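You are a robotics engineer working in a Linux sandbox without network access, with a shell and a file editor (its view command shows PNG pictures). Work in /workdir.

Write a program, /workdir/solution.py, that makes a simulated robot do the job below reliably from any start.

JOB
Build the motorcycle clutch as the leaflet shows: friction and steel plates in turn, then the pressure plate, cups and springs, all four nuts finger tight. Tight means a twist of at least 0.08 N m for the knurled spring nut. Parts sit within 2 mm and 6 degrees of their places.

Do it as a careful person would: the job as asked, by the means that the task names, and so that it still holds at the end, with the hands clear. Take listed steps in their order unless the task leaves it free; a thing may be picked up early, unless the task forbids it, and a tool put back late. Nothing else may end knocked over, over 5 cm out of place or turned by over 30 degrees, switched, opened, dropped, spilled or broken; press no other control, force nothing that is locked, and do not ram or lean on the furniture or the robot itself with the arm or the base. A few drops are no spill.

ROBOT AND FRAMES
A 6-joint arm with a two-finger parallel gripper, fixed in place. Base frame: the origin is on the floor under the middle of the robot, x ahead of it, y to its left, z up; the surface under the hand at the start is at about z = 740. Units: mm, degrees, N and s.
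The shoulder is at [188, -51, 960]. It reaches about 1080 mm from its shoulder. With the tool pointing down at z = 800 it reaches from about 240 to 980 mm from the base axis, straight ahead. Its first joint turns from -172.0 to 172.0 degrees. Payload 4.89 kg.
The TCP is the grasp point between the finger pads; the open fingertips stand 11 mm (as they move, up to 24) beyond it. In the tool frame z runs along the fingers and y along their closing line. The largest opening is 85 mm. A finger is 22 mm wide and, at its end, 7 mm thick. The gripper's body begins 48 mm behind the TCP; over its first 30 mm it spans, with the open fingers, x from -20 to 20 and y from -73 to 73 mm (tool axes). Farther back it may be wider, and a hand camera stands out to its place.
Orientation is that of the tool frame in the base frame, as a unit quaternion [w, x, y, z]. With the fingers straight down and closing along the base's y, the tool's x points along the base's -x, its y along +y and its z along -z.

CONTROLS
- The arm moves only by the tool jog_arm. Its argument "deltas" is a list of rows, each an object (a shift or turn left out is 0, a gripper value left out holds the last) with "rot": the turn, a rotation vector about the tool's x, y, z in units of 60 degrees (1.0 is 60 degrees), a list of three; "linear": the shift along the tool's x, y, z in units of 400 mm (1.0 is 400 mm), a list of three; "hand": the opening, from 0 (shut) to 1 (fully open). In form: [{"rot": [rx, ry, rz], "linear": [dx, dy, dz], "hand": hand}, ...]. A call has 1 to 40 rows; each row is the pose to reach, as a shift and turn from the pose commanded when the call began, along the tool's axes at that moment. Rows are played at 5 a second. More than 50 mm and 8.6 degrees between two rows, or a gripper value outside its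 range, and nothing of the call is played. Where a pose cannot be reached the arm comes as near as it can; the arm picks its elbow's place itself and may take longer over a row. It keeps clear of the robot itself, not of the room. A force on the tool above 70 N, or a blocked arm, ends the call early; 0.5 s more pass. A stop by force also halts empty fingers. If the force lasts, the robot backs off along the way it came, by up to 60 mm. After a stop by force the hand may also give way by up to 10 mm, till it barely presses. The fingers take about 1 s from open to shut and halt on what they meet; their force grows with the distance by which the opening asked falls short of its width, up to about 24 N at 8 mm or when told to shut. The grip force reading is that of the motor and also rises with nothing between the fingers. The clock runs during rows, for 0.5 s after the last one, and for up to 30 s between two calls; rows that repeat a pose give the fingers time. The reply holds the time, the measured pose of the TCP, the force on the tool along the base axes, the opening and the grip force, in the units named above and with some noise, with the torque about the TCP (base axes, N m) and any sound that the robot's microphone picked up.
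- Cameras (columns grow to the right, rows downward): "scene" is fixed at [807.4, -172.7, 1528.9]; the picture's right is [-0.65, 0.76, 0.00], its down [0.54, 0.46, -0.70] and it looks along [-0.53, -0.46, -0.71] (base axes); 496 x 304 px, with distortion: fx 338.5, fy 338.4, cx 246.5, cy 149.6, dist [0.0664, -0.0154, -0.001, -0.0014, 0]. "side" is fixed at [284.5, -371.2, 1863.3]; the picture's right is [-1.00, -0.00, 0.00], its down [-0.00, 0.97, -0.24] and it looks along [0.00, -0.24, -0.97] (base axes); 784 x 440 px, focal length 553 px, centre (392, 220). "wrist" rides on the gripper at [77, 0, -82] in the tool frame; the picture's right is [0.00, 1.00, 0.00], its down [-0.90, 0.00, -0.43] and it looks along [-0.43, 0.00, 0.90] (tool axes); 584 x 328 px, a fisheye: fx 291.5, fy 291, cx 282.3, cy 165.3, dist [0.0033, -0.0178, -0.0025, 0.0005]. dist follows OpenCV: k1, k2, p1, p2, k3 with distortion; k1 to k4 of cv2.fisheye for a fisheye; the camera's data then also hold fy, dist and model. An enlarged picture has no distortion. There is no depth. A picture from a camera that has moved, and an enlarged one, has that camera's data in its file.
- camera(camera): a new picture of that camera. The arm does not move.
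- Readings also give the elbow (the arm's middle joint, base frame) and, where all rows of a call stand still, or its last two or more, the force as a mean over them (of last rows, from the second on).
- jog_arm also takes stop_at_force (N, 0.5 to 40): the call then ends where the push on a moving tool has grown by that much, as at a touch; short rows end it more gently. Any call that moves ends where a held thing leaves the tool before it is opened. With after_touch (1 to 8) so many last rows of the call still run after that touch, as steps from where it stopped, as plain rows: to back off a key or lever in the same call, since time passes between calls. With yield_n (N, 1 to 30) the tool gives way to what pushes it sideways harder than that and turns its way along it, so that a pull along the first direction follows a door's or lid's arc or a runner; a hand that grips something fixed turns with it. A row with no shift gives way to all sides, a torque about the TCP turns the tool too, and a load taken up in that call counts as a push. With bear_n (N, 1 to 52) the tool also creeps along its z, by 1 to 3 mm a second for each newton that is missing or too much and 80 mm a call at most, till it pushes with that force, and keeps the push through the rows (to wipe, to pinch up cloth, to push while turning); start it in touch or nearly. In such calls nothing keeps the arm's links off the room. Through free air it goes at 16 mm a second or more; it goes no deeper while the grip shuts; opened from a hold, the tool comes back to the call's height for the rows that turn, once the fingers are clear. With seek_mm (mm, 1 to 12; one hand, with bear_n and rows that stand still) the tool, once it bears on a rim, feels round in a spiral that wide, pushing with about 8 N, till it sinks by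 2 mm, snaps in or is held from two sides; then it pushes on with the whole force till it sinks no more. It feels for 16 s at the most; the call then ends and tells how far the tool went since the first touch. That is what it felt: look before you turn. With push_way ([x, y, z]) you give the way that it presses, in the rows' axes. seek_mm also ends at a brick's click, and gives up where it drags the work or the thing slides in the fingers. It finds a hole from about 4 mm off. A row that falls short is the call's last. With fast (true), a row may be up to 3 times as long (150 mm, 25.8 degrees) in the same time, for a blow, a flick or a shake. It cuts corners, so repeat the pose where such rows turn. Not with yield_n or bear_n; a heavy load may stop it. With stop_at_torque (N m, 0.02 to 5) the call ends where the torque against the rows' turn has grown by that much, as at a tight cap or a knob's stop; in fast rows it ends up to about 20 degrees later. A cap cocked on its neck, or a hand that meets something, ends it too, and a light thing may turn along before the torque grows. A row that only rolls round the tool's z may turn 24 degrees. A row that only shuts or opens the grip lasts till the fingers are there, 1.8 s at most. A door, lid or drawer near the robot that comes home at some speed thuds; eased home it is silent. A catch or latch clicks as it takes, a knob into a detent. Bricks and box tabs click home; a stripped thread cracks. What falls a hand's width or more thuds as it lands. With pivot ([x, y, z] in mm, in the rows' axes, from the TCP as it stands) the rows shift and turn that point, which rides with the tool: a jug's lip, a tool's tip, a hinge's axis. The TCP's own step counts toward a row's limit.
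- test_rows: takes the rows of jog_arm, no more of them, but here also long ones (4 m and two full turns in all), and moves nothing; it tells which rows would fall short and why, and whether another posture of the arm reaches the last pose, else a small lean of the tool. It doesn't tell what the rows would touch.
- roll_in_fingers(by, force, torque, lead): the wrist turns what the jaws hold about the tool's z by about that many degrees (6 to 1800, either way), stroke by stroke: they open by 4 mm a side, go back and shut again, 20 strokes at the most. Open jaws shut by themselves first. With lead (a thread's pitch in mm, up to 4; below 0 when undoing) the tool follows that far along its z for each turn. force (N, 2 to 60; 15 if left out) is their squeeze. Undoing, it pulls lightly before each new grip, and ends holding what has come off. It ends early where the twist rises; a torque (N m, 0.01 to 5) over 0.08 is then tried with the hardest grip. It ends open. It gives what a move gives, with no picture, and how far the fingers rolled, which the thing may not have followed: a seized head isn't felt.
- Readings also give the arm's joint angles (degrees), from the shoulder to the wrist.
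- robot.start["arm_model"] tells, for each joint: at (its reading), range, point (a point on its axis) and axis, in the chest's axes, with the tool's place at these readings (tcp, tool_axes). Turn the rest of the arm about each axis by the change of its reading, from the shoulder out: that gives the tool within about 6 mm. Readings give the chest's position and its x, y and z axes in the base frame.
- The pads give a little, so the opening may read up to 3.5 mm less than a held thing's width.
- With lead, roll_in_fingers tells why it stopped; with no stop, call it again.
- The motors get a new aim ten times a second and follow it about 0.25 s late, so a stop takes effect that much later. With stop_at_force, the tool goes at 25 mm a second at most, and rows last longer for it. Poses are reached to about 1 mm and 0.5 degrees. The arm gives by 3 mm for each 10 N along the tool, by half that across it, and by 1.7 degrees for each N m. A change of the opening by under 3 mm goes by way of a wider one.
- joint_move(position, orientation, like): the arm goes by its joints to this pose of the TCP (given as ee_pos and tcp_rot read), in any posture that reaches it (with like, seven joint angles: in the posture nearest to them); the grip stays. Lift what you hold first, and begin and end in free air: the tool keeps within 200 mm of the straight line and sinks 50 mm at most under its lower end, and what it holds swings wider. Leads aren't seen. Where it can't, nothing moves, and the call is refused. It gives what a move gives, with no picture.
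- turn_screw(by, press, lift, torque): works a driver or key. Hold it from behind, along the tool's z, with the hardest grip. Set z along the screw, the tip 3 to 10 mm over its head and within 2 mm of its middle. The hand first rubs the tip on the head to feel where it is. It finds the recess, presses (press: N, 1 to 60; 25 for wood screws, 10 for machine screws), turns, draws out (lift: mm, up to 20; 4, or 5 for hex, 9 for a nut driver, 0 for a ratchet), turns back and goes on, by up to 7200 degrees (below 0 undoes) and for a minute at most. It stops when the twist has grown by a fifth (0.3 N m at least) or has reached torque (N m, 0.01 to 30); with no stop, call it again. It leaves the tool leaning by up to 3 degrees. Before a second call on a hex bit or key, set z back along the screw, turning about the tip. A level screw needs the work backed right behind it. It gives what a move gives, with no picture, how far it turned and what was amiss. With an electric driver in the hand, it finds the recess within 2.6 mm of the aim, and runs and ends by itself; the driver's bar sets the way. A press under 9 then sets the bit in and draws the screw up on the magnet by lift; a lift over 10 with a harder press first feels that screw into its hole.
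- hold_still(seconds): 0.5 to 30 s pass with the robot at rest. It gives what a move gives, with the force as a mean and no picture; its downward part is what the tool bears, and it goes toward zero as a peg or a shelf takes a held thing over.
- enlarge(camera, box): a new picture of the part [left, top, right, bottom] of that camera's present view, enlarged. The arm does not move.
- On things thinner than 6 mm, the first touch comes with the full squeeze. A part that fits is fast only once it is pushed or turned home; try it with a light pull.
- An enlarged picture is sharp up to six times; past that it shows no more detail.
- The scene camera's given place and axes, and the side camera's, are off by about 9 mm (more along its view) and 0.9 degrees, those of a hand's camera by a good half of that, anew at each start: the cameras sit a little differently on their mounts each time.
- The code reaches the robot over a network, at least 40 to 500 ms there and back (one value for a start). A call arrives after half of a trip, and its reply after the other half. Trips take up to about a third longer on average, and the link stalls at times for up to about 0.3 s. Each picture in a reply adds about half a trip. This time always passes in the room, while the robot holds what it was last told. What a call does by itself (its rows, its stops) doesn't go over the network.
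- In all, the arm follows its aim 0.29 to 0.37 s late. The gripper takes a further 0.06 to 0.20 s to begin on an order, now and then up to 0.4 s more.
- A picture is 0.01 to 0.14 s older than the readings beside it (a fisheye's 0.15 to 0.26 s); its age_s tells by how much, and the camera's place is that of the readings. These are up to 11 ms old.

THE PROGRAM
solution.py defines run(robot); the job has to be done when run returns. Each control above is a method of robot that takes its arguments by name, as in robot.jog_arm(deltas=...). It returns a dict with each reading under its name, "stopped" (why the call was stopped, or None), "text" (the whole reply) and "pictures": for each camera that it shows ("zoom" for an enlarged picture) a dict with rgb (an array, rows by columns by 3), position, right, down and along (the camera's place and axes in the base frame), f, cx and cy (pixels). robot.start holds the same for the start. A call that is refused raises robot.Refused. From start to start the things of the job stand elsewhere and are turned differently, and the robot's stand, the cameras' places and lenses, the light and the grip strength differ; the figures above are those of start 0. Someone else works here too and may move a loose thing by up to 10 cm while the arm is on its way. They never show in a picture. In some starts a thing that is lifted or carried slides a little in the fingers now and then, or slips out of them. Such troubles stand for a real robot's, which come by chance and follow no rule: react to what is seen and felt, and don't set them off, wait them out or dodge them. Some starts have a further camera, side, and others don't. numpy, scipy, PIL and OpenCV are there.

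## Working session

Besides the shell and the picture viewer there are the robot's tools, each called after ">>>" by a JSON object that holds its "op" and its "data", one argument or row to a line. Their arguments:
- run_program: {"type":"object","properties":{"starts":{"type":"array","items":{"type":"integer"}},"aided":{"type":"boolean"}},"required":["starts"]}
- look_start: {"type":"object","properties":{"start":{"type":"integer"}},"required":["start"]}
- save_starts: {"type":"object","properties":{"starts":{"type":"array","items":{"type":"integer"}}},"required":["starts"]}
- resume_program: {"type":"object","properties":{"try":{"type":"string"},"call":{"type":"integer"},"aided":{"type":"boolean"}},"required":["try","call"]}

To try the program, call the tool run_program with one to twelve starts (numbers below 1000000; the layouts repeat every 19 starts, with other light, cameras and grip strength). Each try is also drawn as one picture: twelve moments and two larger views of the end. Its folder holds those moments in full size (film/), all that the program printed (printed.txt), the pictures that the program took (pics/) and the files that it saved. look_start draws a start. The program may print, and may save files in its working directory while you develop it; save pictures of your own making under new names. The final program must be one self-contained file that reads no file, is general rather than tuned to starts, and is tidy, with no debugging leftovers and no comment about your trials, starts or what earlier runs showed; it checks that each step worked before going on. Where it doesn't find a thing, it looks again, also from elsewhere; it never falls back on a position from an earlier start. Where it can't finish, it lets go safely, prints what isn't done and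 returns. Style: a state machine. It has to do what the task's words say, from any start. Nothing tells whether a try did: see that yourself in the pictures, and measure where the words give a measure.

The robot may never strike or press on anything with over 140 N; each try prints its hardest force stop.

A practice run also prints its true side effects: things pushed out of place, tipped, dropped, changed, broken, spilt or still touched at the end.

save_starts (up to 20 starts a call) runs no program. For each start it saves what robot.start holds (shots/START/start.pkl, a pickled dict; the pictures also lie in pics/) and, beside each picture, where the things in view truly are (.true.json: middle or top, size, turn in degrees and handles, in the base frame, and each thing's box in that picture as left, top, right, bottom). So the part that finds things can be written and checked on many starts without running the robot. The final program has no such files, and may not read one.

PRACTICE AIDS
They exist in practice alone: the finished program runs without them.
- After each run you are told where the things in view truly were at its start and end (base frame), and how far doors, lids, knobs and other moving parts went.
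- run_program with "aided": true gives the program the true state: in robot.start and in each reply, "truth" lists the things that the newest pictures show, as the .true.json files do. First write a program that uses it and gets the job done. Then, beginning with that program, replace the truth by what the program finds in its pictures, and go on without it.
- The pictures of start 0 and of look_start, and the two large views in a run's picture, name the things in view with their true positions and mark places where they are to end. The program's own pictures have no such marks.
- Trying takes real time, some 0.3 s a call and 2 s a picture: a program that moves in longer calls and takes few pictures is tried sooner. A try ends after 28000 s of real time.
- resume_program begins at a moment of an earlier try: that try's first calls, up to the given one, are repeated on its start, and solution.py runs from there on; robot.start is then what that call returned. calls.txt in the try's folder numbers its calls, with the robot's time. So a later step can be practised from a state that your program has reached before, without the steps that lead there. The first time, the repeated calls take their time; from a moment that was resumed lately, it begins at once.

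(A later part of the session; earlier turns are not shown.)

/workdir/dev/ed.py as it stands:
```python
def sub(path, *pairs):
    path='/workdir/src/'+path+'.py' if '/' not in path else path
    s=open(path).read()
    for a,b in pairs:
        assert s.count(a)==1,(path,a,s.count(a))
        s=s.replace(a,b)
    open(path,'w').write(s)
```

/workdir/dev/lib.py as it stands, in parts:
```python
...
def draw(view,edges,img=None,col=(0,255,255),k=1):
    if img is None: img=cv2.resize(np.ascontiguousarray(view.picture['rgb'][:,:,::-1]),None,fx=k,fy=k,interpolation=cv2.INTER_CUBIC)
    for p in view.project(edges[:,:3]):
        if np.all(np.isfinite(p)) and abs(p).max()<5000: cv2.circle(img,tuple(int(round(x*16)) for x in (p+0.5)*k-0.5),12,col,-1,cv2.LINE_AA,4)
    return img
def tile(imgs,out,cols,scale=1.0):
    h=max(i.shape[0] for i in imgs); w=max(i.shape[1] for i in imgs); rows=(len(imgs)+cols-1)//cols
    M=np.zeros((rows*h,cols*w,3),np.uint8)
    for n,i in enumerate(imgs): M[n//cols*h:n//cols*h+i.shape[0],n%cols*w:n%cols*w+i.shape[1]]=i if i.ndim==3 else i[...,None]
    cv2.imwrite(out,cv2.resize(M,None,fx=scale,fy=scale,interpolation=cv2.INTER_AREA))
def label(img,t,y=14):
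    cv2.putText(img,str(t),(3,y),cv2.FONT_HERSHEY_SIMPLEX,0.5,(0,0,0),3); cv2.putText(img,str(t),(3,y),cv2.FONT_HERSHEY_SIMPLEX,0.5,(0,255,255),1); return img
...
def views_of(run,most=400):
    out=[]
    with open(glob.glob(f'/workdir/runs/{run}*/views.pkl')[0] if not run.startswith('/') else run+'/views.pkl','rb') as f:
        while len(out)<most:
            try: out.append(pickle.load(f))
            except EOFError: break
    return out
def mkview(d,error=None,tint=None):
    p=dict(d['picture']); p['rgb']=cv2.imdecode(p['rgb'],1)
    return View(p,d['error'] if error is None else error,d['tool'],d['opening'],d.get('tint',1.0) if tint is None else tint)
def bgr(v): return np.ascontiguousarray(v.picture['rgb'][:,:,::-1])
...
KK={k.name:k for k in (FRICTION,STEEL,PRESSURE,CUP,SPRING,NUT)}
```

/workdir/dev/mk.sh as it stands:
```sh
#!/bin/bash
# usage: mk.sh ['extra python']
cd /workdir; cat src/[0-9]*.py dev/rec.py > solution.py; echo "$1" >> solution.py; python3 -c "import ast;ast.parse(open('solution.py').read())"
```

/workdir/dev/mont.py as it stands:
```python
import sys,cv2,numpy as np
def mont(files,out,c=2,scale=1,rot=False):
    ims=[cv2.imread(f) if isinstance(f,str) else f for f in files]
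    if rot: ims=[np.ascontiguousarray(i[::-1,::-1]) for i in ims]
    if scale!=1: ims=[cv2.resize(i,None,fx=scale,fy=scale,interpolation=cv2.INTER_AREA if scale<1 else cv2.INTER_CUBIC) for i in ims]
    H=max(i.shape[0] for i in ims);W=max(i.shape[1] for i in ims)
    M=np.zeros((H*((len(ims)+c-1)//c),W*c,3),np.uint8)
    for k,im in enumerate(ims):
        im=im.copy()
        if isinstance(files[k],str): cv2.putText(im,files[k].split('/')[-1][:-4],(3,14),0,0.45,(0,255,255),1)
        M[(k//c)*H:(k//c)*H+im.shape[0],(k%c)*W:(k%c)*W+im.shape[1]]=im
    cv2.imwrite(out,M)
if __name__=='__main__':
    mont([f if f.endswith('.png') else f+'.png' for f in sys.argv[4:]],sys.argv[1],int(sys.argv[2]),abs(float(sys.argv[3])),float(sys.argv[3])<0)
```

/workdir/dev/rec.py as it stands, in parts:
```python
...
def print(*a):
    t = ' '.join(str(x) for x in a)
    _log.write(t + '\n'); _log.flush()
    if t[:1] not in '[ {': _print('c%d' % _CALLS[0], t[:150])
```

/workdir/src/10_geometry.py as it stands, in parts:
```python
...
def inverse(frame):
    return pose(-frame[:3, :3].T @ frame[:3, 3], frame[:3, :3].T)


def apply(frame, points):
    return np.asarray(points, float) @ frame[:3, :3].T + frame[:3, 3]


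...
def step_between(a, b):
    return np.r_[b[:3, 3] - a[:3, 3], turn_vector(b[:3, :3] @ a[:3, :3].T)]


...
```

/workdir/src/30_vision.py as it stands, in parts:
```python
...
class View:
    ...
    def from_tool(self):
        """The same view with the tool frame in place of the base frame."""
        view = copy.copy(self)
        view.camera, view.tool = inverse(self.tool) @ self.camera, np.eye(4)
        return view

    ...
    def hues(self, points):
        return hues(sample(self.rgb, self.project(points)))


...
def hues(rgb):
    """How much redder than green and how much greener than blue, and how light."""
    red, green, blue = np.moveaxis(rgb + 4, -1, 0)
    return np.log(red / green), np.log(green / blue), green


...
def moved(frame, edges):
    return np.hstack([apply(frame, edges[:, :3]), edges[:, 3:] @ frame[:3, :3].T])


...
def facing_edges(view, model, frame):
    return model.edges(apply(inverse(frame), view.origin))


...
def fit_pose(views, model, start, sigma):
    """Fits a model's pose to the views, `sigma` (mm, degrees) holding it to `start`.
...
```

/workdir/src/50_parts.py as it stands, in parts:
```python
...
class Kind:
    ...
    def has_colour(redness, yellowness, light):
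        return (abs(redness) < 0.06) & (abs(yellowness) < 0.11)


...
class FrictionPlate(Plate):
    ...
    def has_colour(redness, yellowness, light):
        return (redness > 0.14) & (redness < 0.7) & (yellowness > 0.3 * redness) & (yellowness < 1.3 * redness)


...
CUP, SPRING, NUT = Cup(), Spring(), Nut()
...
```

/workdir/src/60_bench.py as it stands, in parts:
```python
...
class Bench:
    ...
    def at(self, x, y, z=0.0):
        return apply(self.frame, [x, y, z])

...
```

```bash
cd /workdir/dev; cat > t44.py <<'E'
from lib import *
run=sys.argv[1]; D=views_of(run,999); ims=[]
for n in map(int,sys.argv[2:]):
    d=D[n]; v=mkview(d); im=bgr(v).copy(); S=d['state']; K=KK[S['part']['kind']]
    nominal=inverse(S['grip']['tool']); h=D[n+1]['state']['job'].get('held')
    raw=im.copy()
    f=v.tool@nominal; draw(v,moved(f,facing_edges(v,K,f)),im,(0,255,255))
    if h is not None:
        f=v.tool@h; draw(v,moved(f,facing_edges(v,K,f)),im,(255,0,255)); print(n,step_between(nominal,h))
    ims+= [label(raw[120:480,120:470],n),im[120:480,120:470]]
tile(ims,'/workdir/v/a.png',4)
E
python3 t44.py 026_start37 124 126 128 137
```

```text
124 [ 0.48  0.26 -0.15  0.77 -4.29  0.19]
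126 [ 0.7   0.37 -3.05  0.93 -7.54  0.22]
128 [ 0.57  0.33 -2.98  0.98 -7.77  0.23]
137 [-0.35  0.32 -2.17  0.72 -7.5   0.08]
```

View /workdir/v/a.png

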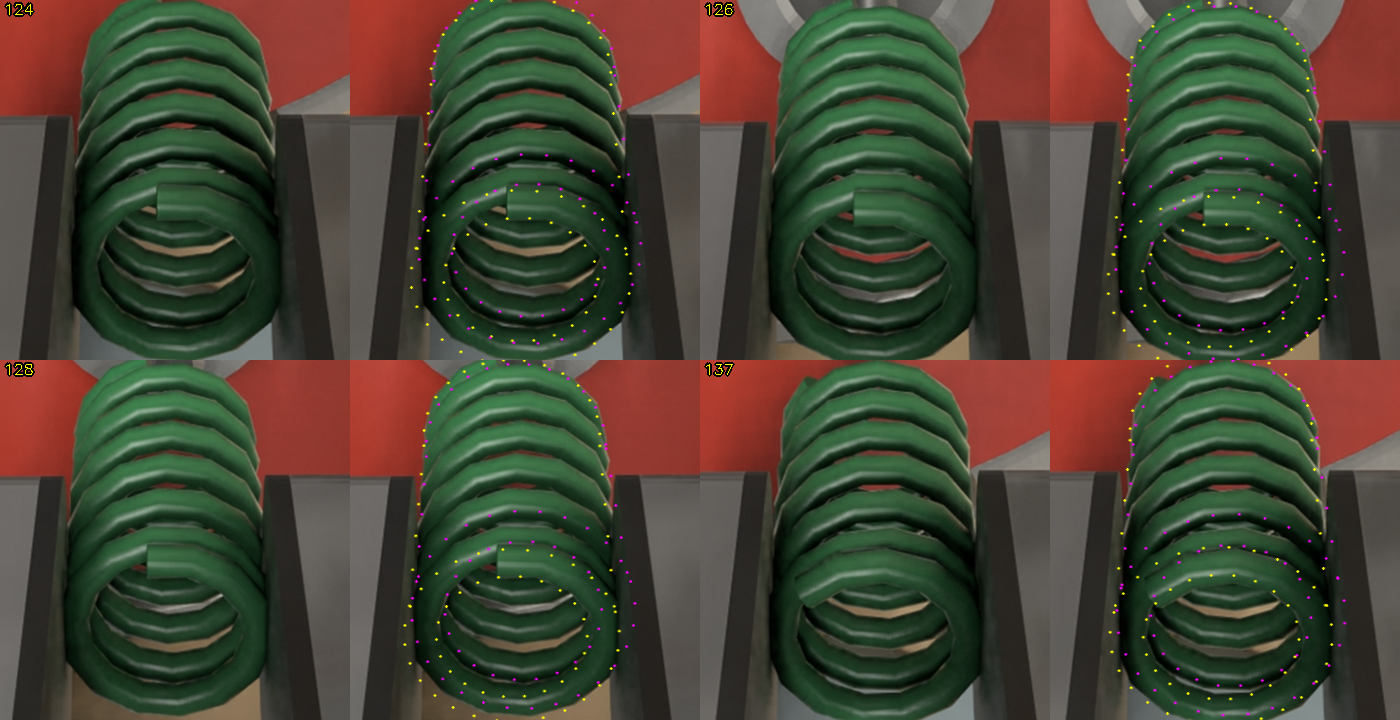

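```bash
cd /workdir/dev; cat > t45.py <<'E'
from lib import *
def halo(v,f):
    h=apply(f,SPRING.halo(apply(inverse(f),v.origin))); c=SPRING.has_colour(*v.hues(h)); return c[:12].mean(),c[12:].mean()
for run in sys.argv[1:]:
    D=views_of(run,999); prev=None
    for d in D:
        S=d['state']
        if d['tag']=='insert' and prev!='insert' and S['part']['kind']=='spring':
            v=mkview(d).from_tool(); b=inverse(S['grip']['tool']); row='%s %3d'%(run[-8:],d['n'])
            row+=' h%.1f/%.1f'%halo(v,b)
            for sg in ([0.7,0.5,0.7,1,1.5,1],[1.5,1,1.5,3,4,2],np.multiply([1.5,1,1.5,3,4,2],2.5)):
                f,a=fit_pose([v],SPRING,b,sg); s=step_between(b,f)
                row+=' | x%4.1f z%4.1f r%5.1f a%.2f h%.1f/%.1f'%(s[0],s[2],s[4],a,*halo(v,f))
            print(row,flush=True)
        prev=d['tag']
E
(python3 t45.py 026_start37 026_start38 026_start39 026_start40 025_start29 025_start30 > /tmp/a.txt &  python3 t45.py 025_start3{1,2,3,4,5,6} > /tmp/b.txt; wait); cat /tmp/a.txt /tmp/b.txt
```

```text
_start37 106 h0.0/0.0 | x-0.4 z-0.2 r -0.8 a0.84 h0.0/0.0 | x-0.3 z-0.6 r -1.2 a0.77 h0.0/0.0 | x 0.0 z-1.0 r -1.2 a0.86 h0.0/0.0
_start37 114 h0.0/0.0 | x-0.4 z-0.1 r -1.2 a0.85 h0.0/0.0 | x-0.4 z-0.8 r -5.2 a0.79 h0.0/0.0 | x-0.4 z-1.2 r -7.4 a0.73 h0.0/0.0
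_start37 119 h0.0/0.0 | x-0.3 z-0.2 r -0.7 a0.93 h0.0/0.0 | x-0.3 z-0.3 r -1.4 a0.91 h0.0/0.0 | x-0.8 z 0.6 r -1.1 a0.84 h0.0/0.0
_start37 124 h0.0/0.0 | x 0.3 z 0.1 r -4.3 a0.80 h0.0/0.1 | x 0.3 z-0.4 r -4.9 a0.75 h0.0/0.1 | x 1.0 z-1.6 r -5.3 a0.74 h0.0/0.0
_start37 137 h0.0/0.0 | x-0.5 z-0.1 r -1.0 a0.82 h0.0/0.0 | x-0.9 z-0.9 r -7.0 a0.83 h0.0/0.0 | x-0.3 z-2.2 r -7.5 a0.89 h0.0/0.0
_start38 108 h0.0/0.0 | x 0.2 z 0.1 r -1.9 a0.86 h0.0/0.0 | x 0.2 z-0.4 r -4.7 a0.83 h0.0/0.1 | x 1.0 z-1.4 r -2.4 a0.86 h0.0/0.0
_start38 113 h0.0/0.0 | x-0.7 z-0.5 r -0.9 a0.97 h0.0/0.0 | x-0.5 z-1.1 r -1.3 a0.93 h0.0/0.0 | x 0.6 z-3.2 r -1.9 a0.97 h0.0/0.0
_start38 118 h0.0/0.6 | x-1.3 z-0.7 r -0.7 a0.95 h0.0/0.0 | x-1.2 z-1.0 r -0.9 a0.95 h0.0/0.0 | x-0.8 z-1.7 r -1.1 a0.97 h0.0/0.0
_start38 123 h0.8/0.2 | x 1.5 z 0.6 r -2.4 a0.80 h0.0/0.1 | x 1.9 z 0.0 r -1.2 a0.94 h0.0/0.2 | x 2.2 z-0.5 r -1.4 a0.94 h0.0/0.2
_start39 112 h0.0/0.0 | x-0.6 z-0.3 r -1.1 a0.95 h0.0/0.0 | x-0.5 z-0.5 r -1.3 a1.00 h0.0/0.0 | x-0.2 z-1.2 r -1.5 a1.00 h0.0/0.0
_start39 117 h0.0/0.0 | x-0.2 z 0.0 r -0.8 a0.70 h0.0/0.0 | x-0.9 z-0.4 r -2.6 a0.74 h0.0/0.0 | x-1.5 z 0.7 r -2.3 a0.81 h0.0/0.0
_start39 123 h0.0/0.0 | x 0.6 z 0.3 r -1.2 a0.95 h0.0/0.0 | x 0.7 z 0.1 r -1.3 a0.97 h0.0/0.0 | x 1.1 z-0.6 r -1.5 a1.00 h0.0/0.0
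_start39 128 h0.0/0.0 | x-0.1 z-0.1 r -1.0 a1.00 h0.0/0.0 | x-0.0 z-0.4 r -1.2 a0.95 h0.0/0.0 | x 0.3 z-1.2 r -1.4 a1.00 h0.0/0.0
_start40 116 h0.0/0.1 | x-0.5 z-0.3 r -1.3 a0.89 h0.0/0.1 | x-0.5 z-0.7 r -1.7 a0.89 h0.0/0.1 | x-0.2 z-1.3 r -2.0 a0.96 h0.0/0.1
_start40 121 h0.0/0.1 | x 0.3 z 0.4 r -2.3 a0.81 h0.0/0.0 | x 0.3 z 0.5 r -2.2 a0.81 h0.0/0.0 | x 0.0 z 1.0 r -2.2 a0.80 h0.0/0.0
_start40 127 h0.0/0.1 | x-0.4 z-0.2 r -0.5 a0.93 h0.0/0.0 | x-0.3 z-0.3 r -0.5 a0.93 h0.0/0.0 | x-0.2 z-0.7 r -0.7 a0.95 h0.0/0.0
_start40 132 h0.0/0.0 | x-0.2 z-0.1 r -1.1 a0.80 h0.0/0.1 | x-0.2 z-0.2 r -1.2 a0.80 h0.0/0.1 | x-0.2 z-0.2 r -1.3 a0.80 h0.0/0.0
_start29 108 h0.0/0.0 | x-0.3 z-0.1 r -0.8 a0.84 h0.0/0.1 | x-0.4 z-0.1 r -1.1 a0.82 h0.0/0.1 | x-0.5 z 0.2 r -0.9 a0.80 h0.0/0.1
_start29 114 h0.0/0.0 | x-0.3 z-0.1 r -1.0 a0.84 h0.0/0.1 | x-0.4 z 0.2 r -1.0 a0.88 h0.0/0.1 | x 0.1 z-0.9 r -0.6 a1.00 h0.0/0.0
_start29 120 h0.0/0.5 | x-2.1 z-0.8 r -2.1 a0.82 h0.0/0.0 | x-2.3 z-0.6 r -2.8 a0.88 h0.0/0.1 | x-2.8 z 0.2 r -2.6 a0.95 h0.0/0.1
_start29 126 h0.0/0.1 | x-0.3 z-0.0 r -3.6 a0.77 h0.0/0.1 | x-0.5 z-0.5 r -4.6 a0.80 h0.0/0.1 | x 0.3 z-2.8 r -5.8 a0.77 h0.0/0.0
_start30  90 h0.0/0.0 | x-0.2 z 0.0 r -0.8 a0.89 h0.0/0.0 | x-0.3 z 0.2 r -0.9 a0.87 h0.0/0.0 | x-0.8 z 1.1 r -0.8 a0.85 h0.0/0.0
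_start30  96 h0.0/0.1 | x-0.6 z-0.4 r -0.8 a0.89 h0.0/0.0 | x-0.6 z-0.6 r -1.3 a0.89 h0.0/0.0 | x-0.7 z-0.5 r -1.4 a0.87 h0.0/0.0
_start30 102 h0.0/0.0 | x-0.6 z-0.2 r -1.2 a0.89 h0.0/0.0 | x-0.7 z-0.2 r -1.5 a0.87 h0.0/0.0 | x-2.1 z 2.4 r -0.7 a0.90 h0.0/0.0
_start30 108 h0.0/0.1 | x-0.8 z-0.6 r -0.4 a0.84 h0.0/0.0 | x-0.8 z-0.8 r -0.8 a0.88 h0.0/0.0 | x-0.2 z-1.9 r -1.0 a0.93 h0.0/0.0
_start31 150 h0.0/0.0 | x 0.5 z 0.3 r -0.6 a0.80 h0.0/0.0 | x 0.6 z 0.1 r -1.3 a0.78 h0.0/0.0 | x-0.6 z 2.3 r -0.8 a0.86 h0.0/0.0
_start31 156 h0.0/0.0 | x-1.7 z-0.9 r -1.0 a0.89 h0.0/0.0 | x-1.7 z-1.2 r -1.4 a0.92 h0.0/0.0 | x-1.2 z-2.1 r -1.7 a0.92 h0.0/0.0
_start31 162 h0.0/0.1 | x-0.3 z-0.0 r -0.0 a0.65 h0.0/0.1 | x-0.2 z-0.5 r -1.9 a0.70 h0.0/0.0 | x-0.2 z-0.6 r -2.2 a0.79 h0.0/0.0
_start31 168 h0.0/0.0 | x 0.2 z 0.4 r -3.7 a0.80 h0.0/0.0 | x 0.4 z-0.1 r -4.1 a0.80 h0.0/0.0 | x 0.8 z-0.9 r -4.4 a0.77 h0.0/0.0
_start32  87 h0.0/0.0 | x-0.7 z-0.5 r -1.1 a0.83 h0.0/0.0 | x-0.6 z-0.9 r -1.4 a0.83 h0.0/0.0 | x 0.0 z-2.2 r -1.8 a0.82 h0.0/0.0
_start32  93 h0.0/0.0 | x-0.4 z-0.3 r -1.0 a0.93 h0.0/0.0 | x-0.3 z-0.7 r -1.3 a0.93 h0.0/0.0 | x-0.1 z-1.0 r -1.5 a0.86 h0.0/0.0
_start32  99 h0.0/0.0 | x-0.9 z-0.4 r -1.4 a0.93 h0.0/0.0 | x-0.9 z-0.6 r -1.6 a1.00 h0.0/0.0 | x-0.9 z-0.6 r -1.7 a0.95 h0.0/0.0
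_start32 105 h0.0/0.1 | x 0.1 z-0.2 r -1.0 a0.82 h0.0/0.2 | x 0.4 z-0.8 r -1.2 a0.89 h0.0/0.2 | x 0.8 z-1.7 r -1.4 a0.89 h0.0/0.2
_start33 103 h0.0/0.0 | x-0.9 z-0.6 r -0.6 a0.93 h0.0/0.0 | x-0.9 z-0.8 r -0.8 a0.93 h0.0/0.0 | x-0.2 z-2.0 r -1.2 a0.97 h0.0/0.0
_start33 110 h0.0/0.2 | x-0.9 z-0.6 r -1.0 a0.93 h0.0/0.0 | x-0.8 z-0.9 r -1.8 a0.88 h0.0/0.0 | x-0.5 z-1.5 r -2.0 a0.88 h0.0/0.0
_start33 116 h0.0/0.1 | x-0.7 z-0.2 r -1.7 a0.87 h0.0/0.0 | x-0.7 z-0.2 r -1.8 a0.89 h0.0/0.0 | x-0.8 z-0.2 r -1.9 a0.85 h0.0/0.1
_start33 122 h0.0/0.1 | x-0.1 z 0.1 r -2.0 a0.78 h0.0/0.2 | x-0.1 z-0.1 r -3.0 a0.82 h0.0/0.1 | x 0.4 z-1.2 r -3.5 a0.92 h0.0/0.1
_start34  96 h0.0/0.0 | x-0.7 z-0.4 r -1.7 a0.84 h0.0/0.0 | x-0.7 z-0.6 r -2.0 a0.85 h0.0/0.0 | x-1.8 z 1.4 r -1.6 a0.90 h0.0/0.0
_start34 102 h0.0/0.0 | x 0.4 z 0.0 r -1.4 a0.88 h0.0/0.1 | x 0.6 z-0.4 r -1.6 a0.88 h0.0/0.1 | x 0.8 z-0.7 r -1.8 a0.88 h0.0/0.1
_start34 108 h0.1/0.0 | x 0.9 z 0.5 r -1.1 a0.78 h0.0/0.0 | x 0.9 z 0.7 r -1.1 a0.80 h0.0/0.0 | x 0.6 z 1.1 r -0.8 a0.73 h0.0/0.0
_start34 114 h0.0/0.0 | x 0.3 z 0.2 r -1.2 a0.87 h0.0/0.0 | x 0.3 z 0.1 r -1.3 a0.85 h0.0/0.0 | x 0.2 z 0.2 r -1.4 a0.83 h0.0/0.0
_start35  91 h0.0/0.0 | x-1.0 z-0.6 r -0.2 a0.68 h0.0/0.0 | x-1.7 z-1.6 r -4.5 a0.83 h0.0/0.0 | x-1.7 z-1.4 r -2.2 a0.79 h0.0/0.0
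_start35  97 h0.0/0.2 | x 0.2 z-0.1 r -1.3 a1.00 h0.0/0.2 | x 0.1 z-0.2 r -4.2 a0.81 h0.0/0.2 | x 0.7 z-1.5 r -4.5 a0.80 h0.0/0.2
_start35 103 h0.0/0.1 | x-1.0 z-0.7 r -1.0 a0.93 h0.0/0.1 | x-0.9 z-1.1 r -1.4 a0.92 h0.0/0.0 | x-0.4 z-2.0 r -1.8 a0.95 h0.0/0.0
_start35 109 h0.0/0.0 | x 0.4 z 0.1 r -0.7 a0.86 h0.0/0.0 | x 0.4 z-0.0 r -0.8 a0.93 h0.0/0.0 | x 0.6 z-0.4 r -0.9 a0.93 h0.0/0.0
_start36 106 h0.0/0.1 | x-0.9 z-0.3 r -1.5 a0.86 h0.0/0.0 | x-0.9 z-0.4 r -1.7 a0.86 h0.0/0.0 | x-0.5 z-1.2 r -1.8 a0.88 h0.0/0.0
_start36 112 h0.0/0.1 | x 0.2 z-0.1 r  1.0 a0.85 h0.0/0.1 | x-0.4 z-1.0 r -5.2 a0.80 h0.0/0.1 | x 0.4 z-3.2 r -6.1 a0.86 h0.0/0.1
_start36 120 h0.0/0.0 | x-0.3 z-0.2 r -2.1 a0.88 h0.0/0.1 | x-0.4 z-0.4 r -3.8 a0.86 h0.0/0.0 | x 0.1 z-1.4 r -4.2 a0.84 h0.0/0.0
_start36 127 h0.0/0.0 | x-0.7 z-0.3 r -1.3 a0.74 h0.0/0.0 | x-0.9 z-0.4 r -3.2 a0.86 h0.0/0.0 | x-0.5 z-1.3 r -3.5 a0.88 h0.0/0.0
```

```bash
cd /workdir/dev; sed -i 's/for sg in (.*/for sg in ([1,0.5,0.3,0.3,0.3,1],):/' t45.py; (python3 t45.py 026_start37 026_start38 026_start39 026_start40 025_start29 025_start30 > /tmp/a.txt &  python3 t45.py 025_start3{1,2,3,4,5,6} > /tmp/b.txt; wait); paste /tmp/a.txt /tmp/b.txt; grep -h -A12 "inspect #1[2-5]" ../runs/026_start3[789]/log.txt | grep -E "fit pick|lowered|release" | cut -c1-100 | head -40
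```

```text
_start37 106 h0.0/0.0 | x-0.4 z-0.0 r -0.0 a0.81 h0.0/0.0	_start31 150 h0.0/0.0 | x 0.8 z 0.1 r -0.2 a0.82 h0.0/0.0
_start37 114 h0.0/0.0 | x-0.4 z 0.0 r -0.1 a0.80 h0.0/0.0	_start31 156 h0.0/0.0 | x-2.1 z-0.1 r -0.1 a0.76 h0.0/0.1
_start37 119 h0.0/0.0 | x-0.3 z 0.0 r -0.2 a0.91 h0.0/0.0	_start31 162 h0.0/0.1 | x-0.6 z-0.1 r  0.1 a0.59 h0.0/0.1
_start37 124 h0.0/0.0 | x 0.5 z 0.1 r -0.1 a0.77 h0.0/0.0	_start31 168 h0.0/0.0 | x 0.7 z 0.0 r  0.1 a0.86 h0.0/0.1
_start37 137 h0.0/0.0 | x-0.2 z 0.0 r -0.1 a0.78 h0.0/0.0	_start32  87 h0.0/0.0 | x-0.9 z-0.1 r -0.1 a0.88 h0.0/0.0
_start38 108 h0.0/0.0 | x-0.0 z-0.1 r  0.1 a0.74 h0.0/0.0	_start32  93 h0.0/0.0 | x-0.4 z 0.0 r -0.2 a0.86 h0.0/0.0
_start38 113 h0.0/0.0 | x-0.8 z-0.0 r -0.2 a0.83 h0.0/0.0	_start32  99 h0.0/0.0 | x-0.9 z 0.0 r -0.3 a0.88 h0.0/0.0
_start38 118 h0.0/0.6 | x-1.5 z-0.1 r -0.1 a0.82 h0.0/0.0	_start32 105 h0.0/0.1 | x 0.1 z 0.0 r -0.2 a0.80 h0.0/0.1
_start38 123 h0.8/0.2 | x 2.0 z 0.2 r -0.3 a0.81 h0.0/0.2	_start33 103 h0.0/0.0 | x-1.1 z-0.0 r -0.1 a0.88 h0.0/0.0
_start39 112 h0.0/0.0 | x-0.5 z 0.0 r -0.2 a0.85 h0.0/0.0	_start33 110 h0.0/0.2 | x-1.1 z-0.0 r -0.2 a0.88 h0.0/0.0
_start39 117 h0.0/0.0 | x-0.9 z-0.1 r  0.1 a0.83 h0.0/0.0	_start33 116 h0.0/0.1 | x-0.6 z 0.0 r -0.2 a0.84 h0.0/0.1
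_start39 123 h0.0/0.0 | x 1.0 z 0.1 r -0.3 a0.82 h0.0/0.0	_start33 122 h0.0/0.1 | x-1.0 z-0.0 r -0.1 a0.68 h0.0/0.0
_start39 128 h0.0/0.0 | x 0.1 z 0.0 r -0.2 a0.80 h0.0/0.0	_start34  96 h0.0/0.0 | x-0.5 z-0.0 r -0.2 a0.72 h0.0/0.0
_start40 116 h0.0/0.1 | x-0.1 z 0.0 r -0.1 a0.83 h0.0/0.1	_start34 102 h0.0/0.0 | x 0.7 z 0.1 r -0.2 a0.73 h0.0/0.1
_start40 121 h0.0/0.1 | x 0.7 z 0.1 r -0.2 a0.80 h0.0/0.1	_start34 108 h0.1/0.0 | x 1.3 z 0.1 r  0.0 a0.71 h0.0/0.0
_start40 127 h0.0/0.1 | x-0.4 z 0.0 r -0.1 a0.93 h0.0/0.0	_start34 114 h0.0/0.0 | x 0.5 z 0.1 r -0.3 a0.79 h0.0/0.0
_start40 132 h0.0/0.0 | x-0.2 z-0.0 r -0.0 a0.82 h0.0/0.0	_start35  91 h0.0/0.0 | x-2.1 z-0.1 r -0.0 a0.66 h0.0/0.0
_start29 108 h0.0/0.0 | x-0.1 z 0.1 r -0.2 a0.84 h0.0/0.1	_start35  97 h0.0/0.2 | x 0.3 z 0.1 r -0.2 a0.76 h0.0/0.2
_start29 114 h0.0/0.0 | x-0.2 z-0.0 r -0.0 a0.83 h0.0/0.0	_start35 103 h0.0/0.1 | x-1.2 z-0.0 r -0.2 a0.82 h0.0/0.0
_start29 120 h0.0/0.5 | x-2.3 z-0.0 r -0.2 a0.90 h0.0/0.1	_start35 109 h0.0/0.0 | x 0.5 z 0.1 r -0.2 a0.95 h0.0/0.0
_start29 126 h0.0/0.1 | x-0.8 z-0.1 r -0.0 a0.62 h0.0/0.0	_start36 106 h0.0/0.1 | x-0.9 z-0.0 r -0.1 a0.80 h0.0/0.0
_start30  90 h0.0/0.0 | x-0.0 z 0.0 r -0.1 a0.78 h0.0/0.0	_start36 112 h0.0/0.1 | x-0.2 z-0.1 r  0.2 a0.73 h0.0/0.1
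_start30  96 h0.0/0.1 | x-0.7 z 0.0 r -0.2 a0.83 h0.0/0.0	_start36 120 h0.0/0.0 | x-0.3 z-0.0 r  0.1 a0.80 h0.0/0.0
_start30 102 h0.0/0.0 | x-0.6 z 0.1 r -0.2 a0.87 h0.0/0.0	_start36 127 h0.0/0.0 | x-0.7 z 0.0 r -0.2 a0.70 h0.0/0.0
_start30 108 h0.0/0.1 | x-1.1 z-0.1 r -0.0 a0.84 h0.0/0.0	
    fit pick v103 d [-0.   -0.1   0.08] [-0.1 -0.1  0. ] a0.74
    fit pick v105 d [0.19 0.15 0.15] [-0.2  0.1  0. ] a0.82
   lowered True [-0.06 -0.74 -0.41] [-0.8  0.4 -0.3]
   release [-0.33  0.33  1.22 -0.04  0.23  0.04]
    fit pick v113 d [-0.38 -0.1  -0.13] [-0.   0.1 -0. ] a0.80
   lowered True [0.24 0.25 0.13] [ 0.  -0.2  0.3]
   release [-0.42 -0.27  1.52 -0.03  0.08 -0.08]
    fit pick v118 d [-0.11  0.21 -0.25] [-0.   0.1 -0. ] a0.82
   lowered True [-0.15  0.28  0.21] [-0.5 -0.6 -1.7]
   release [-0.08  0.25  1.6  -0.04 -0.09 -0.41]
    fit pick v123 d [-0.03  0.06  0.13] [ 0.2 -0.1  0. ] a0.85
    fit pick v136 d [-0.33 -0.03 -0.41] [0.2 0.  0. ] a0.84
   lowered True [ 1.06 -0.24  0.46] [ 0.5 -0.7  1.8]
    fit pick v107 d [ 0.1   0.39 -0.09] [ 0. -0.  0.] a0.78
   lowered True [-0.21 -0.63  0.05] [-0.3  0.  -0.1]
   release [-0.22  0.21  1.64 -0.2   0.01 -0.04]
    fit pick v112 d [0.15 0.08 0.07] [-0.3 -0.2 -0. ] a0.81
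   lowered True [-0.25 -0.65 -0.24] [ 1.1  0.2 -1.3]
   release [ 0.34 -0.09  1.39 -0.06  0.14 -0.04]
    fit pick v117 d [ 0.25 -0.34 -0.1 ] [-0.3  0.  -0. ] a0.86
   lowered True [-0.22  0.31 -1.47] [0.  0.6 0.2]
   release [-0.09  0.25  1.61  0.05  0.34 -0.04]
    fit pick v122 d [0.42 0.08 0.16] [-0.2 -0.1 -0. ] a0.81
   lowered True [-0.18  0.84 -0.1 ] [-0.9 -0.1  0.3]
   release [-0.35 -0.22  1.07 -0.2   0.46  0.08]
    fit pick v106 d [-0.39  0.4  -0.26] [-0.   0.3 -0. ] a0.44
   lowered True [ 1.2  -0.73  0.15] [ 0.1 -1.6  2.6]
    fit pick v111 d [0.24 0.72 0.26] [ 0. -0. -0.] a0.85
   lowered True [ 0.65 -0.17  0.46] [ 0.4 -0.2  0. ]
   release [-0.05  0.11  1.54  0.21 -0.37 -0.01]
    fit pick v116 d [-0.02 -0.03  0.02] [-0.2 -0.   0. ] a0.85
   lowered True [-0.47  0.13  0.21] [ 0.4 -0.3 -1.1]
   release [ 0.22  0.09  0.93 -0.06  0.01  0.03]
    fit pick v122 d [-0.06  0.17  0.27] [-0.   0.1 -0. ] a0.84
   lowered True [ 0.2  -0.37  0.4 ] [ 1.2 -1.8 -0.7]
   release [ 0.05 -0.01  1.5   0.2  -0.07  0.08]
    fit pick v127 d [0.12 0.01 0.18] [-0.2 -0.1 -0. ] a0.80
   lowered True [-0.72 -0.84 -0.32] [-0.5  1.1 -0.2]
   release [ 0.26 -0.17  2.34  0.21  0.04 -0.05]
```

```bash
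cd /workdir/dev; python3 - <<'E'
from ed import sub
sub('50_parts',("""[1, 1, 4, 3, 3, 2], 1.6
""","""[1, 1, 4, 3, 3, 2], 1.6
    held_sigma, held_agreement = [0.7, 0.5, 0.7, 1, 1.5, 1], 0.8
"""),
("""    rest_costs = ((0, 0), (5, 20), (12, 100)""","""    held_sigma, held_agreement = [1, 0.5, 0.3, 0.3, 0.3, 1], 0.5
    rest_costs = ((0, 0), (5, 20), (12, 100)"""))
sub('80_job',("""np.multiply([0.7, 0.5, 0.7, 1, 1.5, 1], 1))]
        if fits[0][1] < 0.8:""","""kind.held_sigma)]
        if fits[0][1] < (0.8 if self.part.failures else kind.held_agreement):"""),
("bench.at(0, 0)) > 1 and self.setbacks < 4","bench.at(0, 0)) > 0.8 and self.setbacks < 3"))
sub('65_places',("[0.6, 0.6, 0]","[0.9, 0.9, 0]"))
E
grep -h "sits pressure" ../runs/02[0-6]*/log.txt | awk '{print $4,$5}' | tr -d '(' | awk '{printf "%.1f ", sqrt($1*$1+$2*$2)}'; echo; grep -v "fit see_held\|fit pick\|release" ../runs/026_start40/log.txt | cut -c1-160 | awk '/\[c9[0-9]/{f=1} /inspect #3/{f=0} f' | head -40;  ./mk.sh ""
```

```text
0.4 0.3 1.7 0.7 0.1 0.2 0.1 1.7 0.1 0.4 0.5 1.0 0.2 0.1 0.4 1.3 0.0 0.9 1.5 0.1 1.2 0.6 
[c92 t195] inspect #2 friction plate (190.1 163.2 11.5 y0.0 t0.3)
[c94 t199] pick lean 0 sq 1 open 31.7 low 0
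[c100 t213] carry 
carry: stopped in row 12: the held thing left the tool; the commanded pose is now the measured one
[c103 t219] recover 
[c103 t219] search 
   sits friction plate (0.0 -0.1 -5.7 y-0.3 t0.2) a0.52 c0.00
   fallen [('(88.5 83.6 34.6 y19.6 t26.5)', np.float64(0.55))]
[c105 t222] inspect #2 friction plate (88.5 83.6 34.6 y19.6 t26.5)
[c107 t237] pick lean 26 sq 1 open 31.7 low 0
[c113 t252] carry 
[c116 t258] insert 
[c125 t271] check 
   sits friction plate (0.2 0.2 -0.1 y-0.1 t0.4) a0.86 c1.00
```

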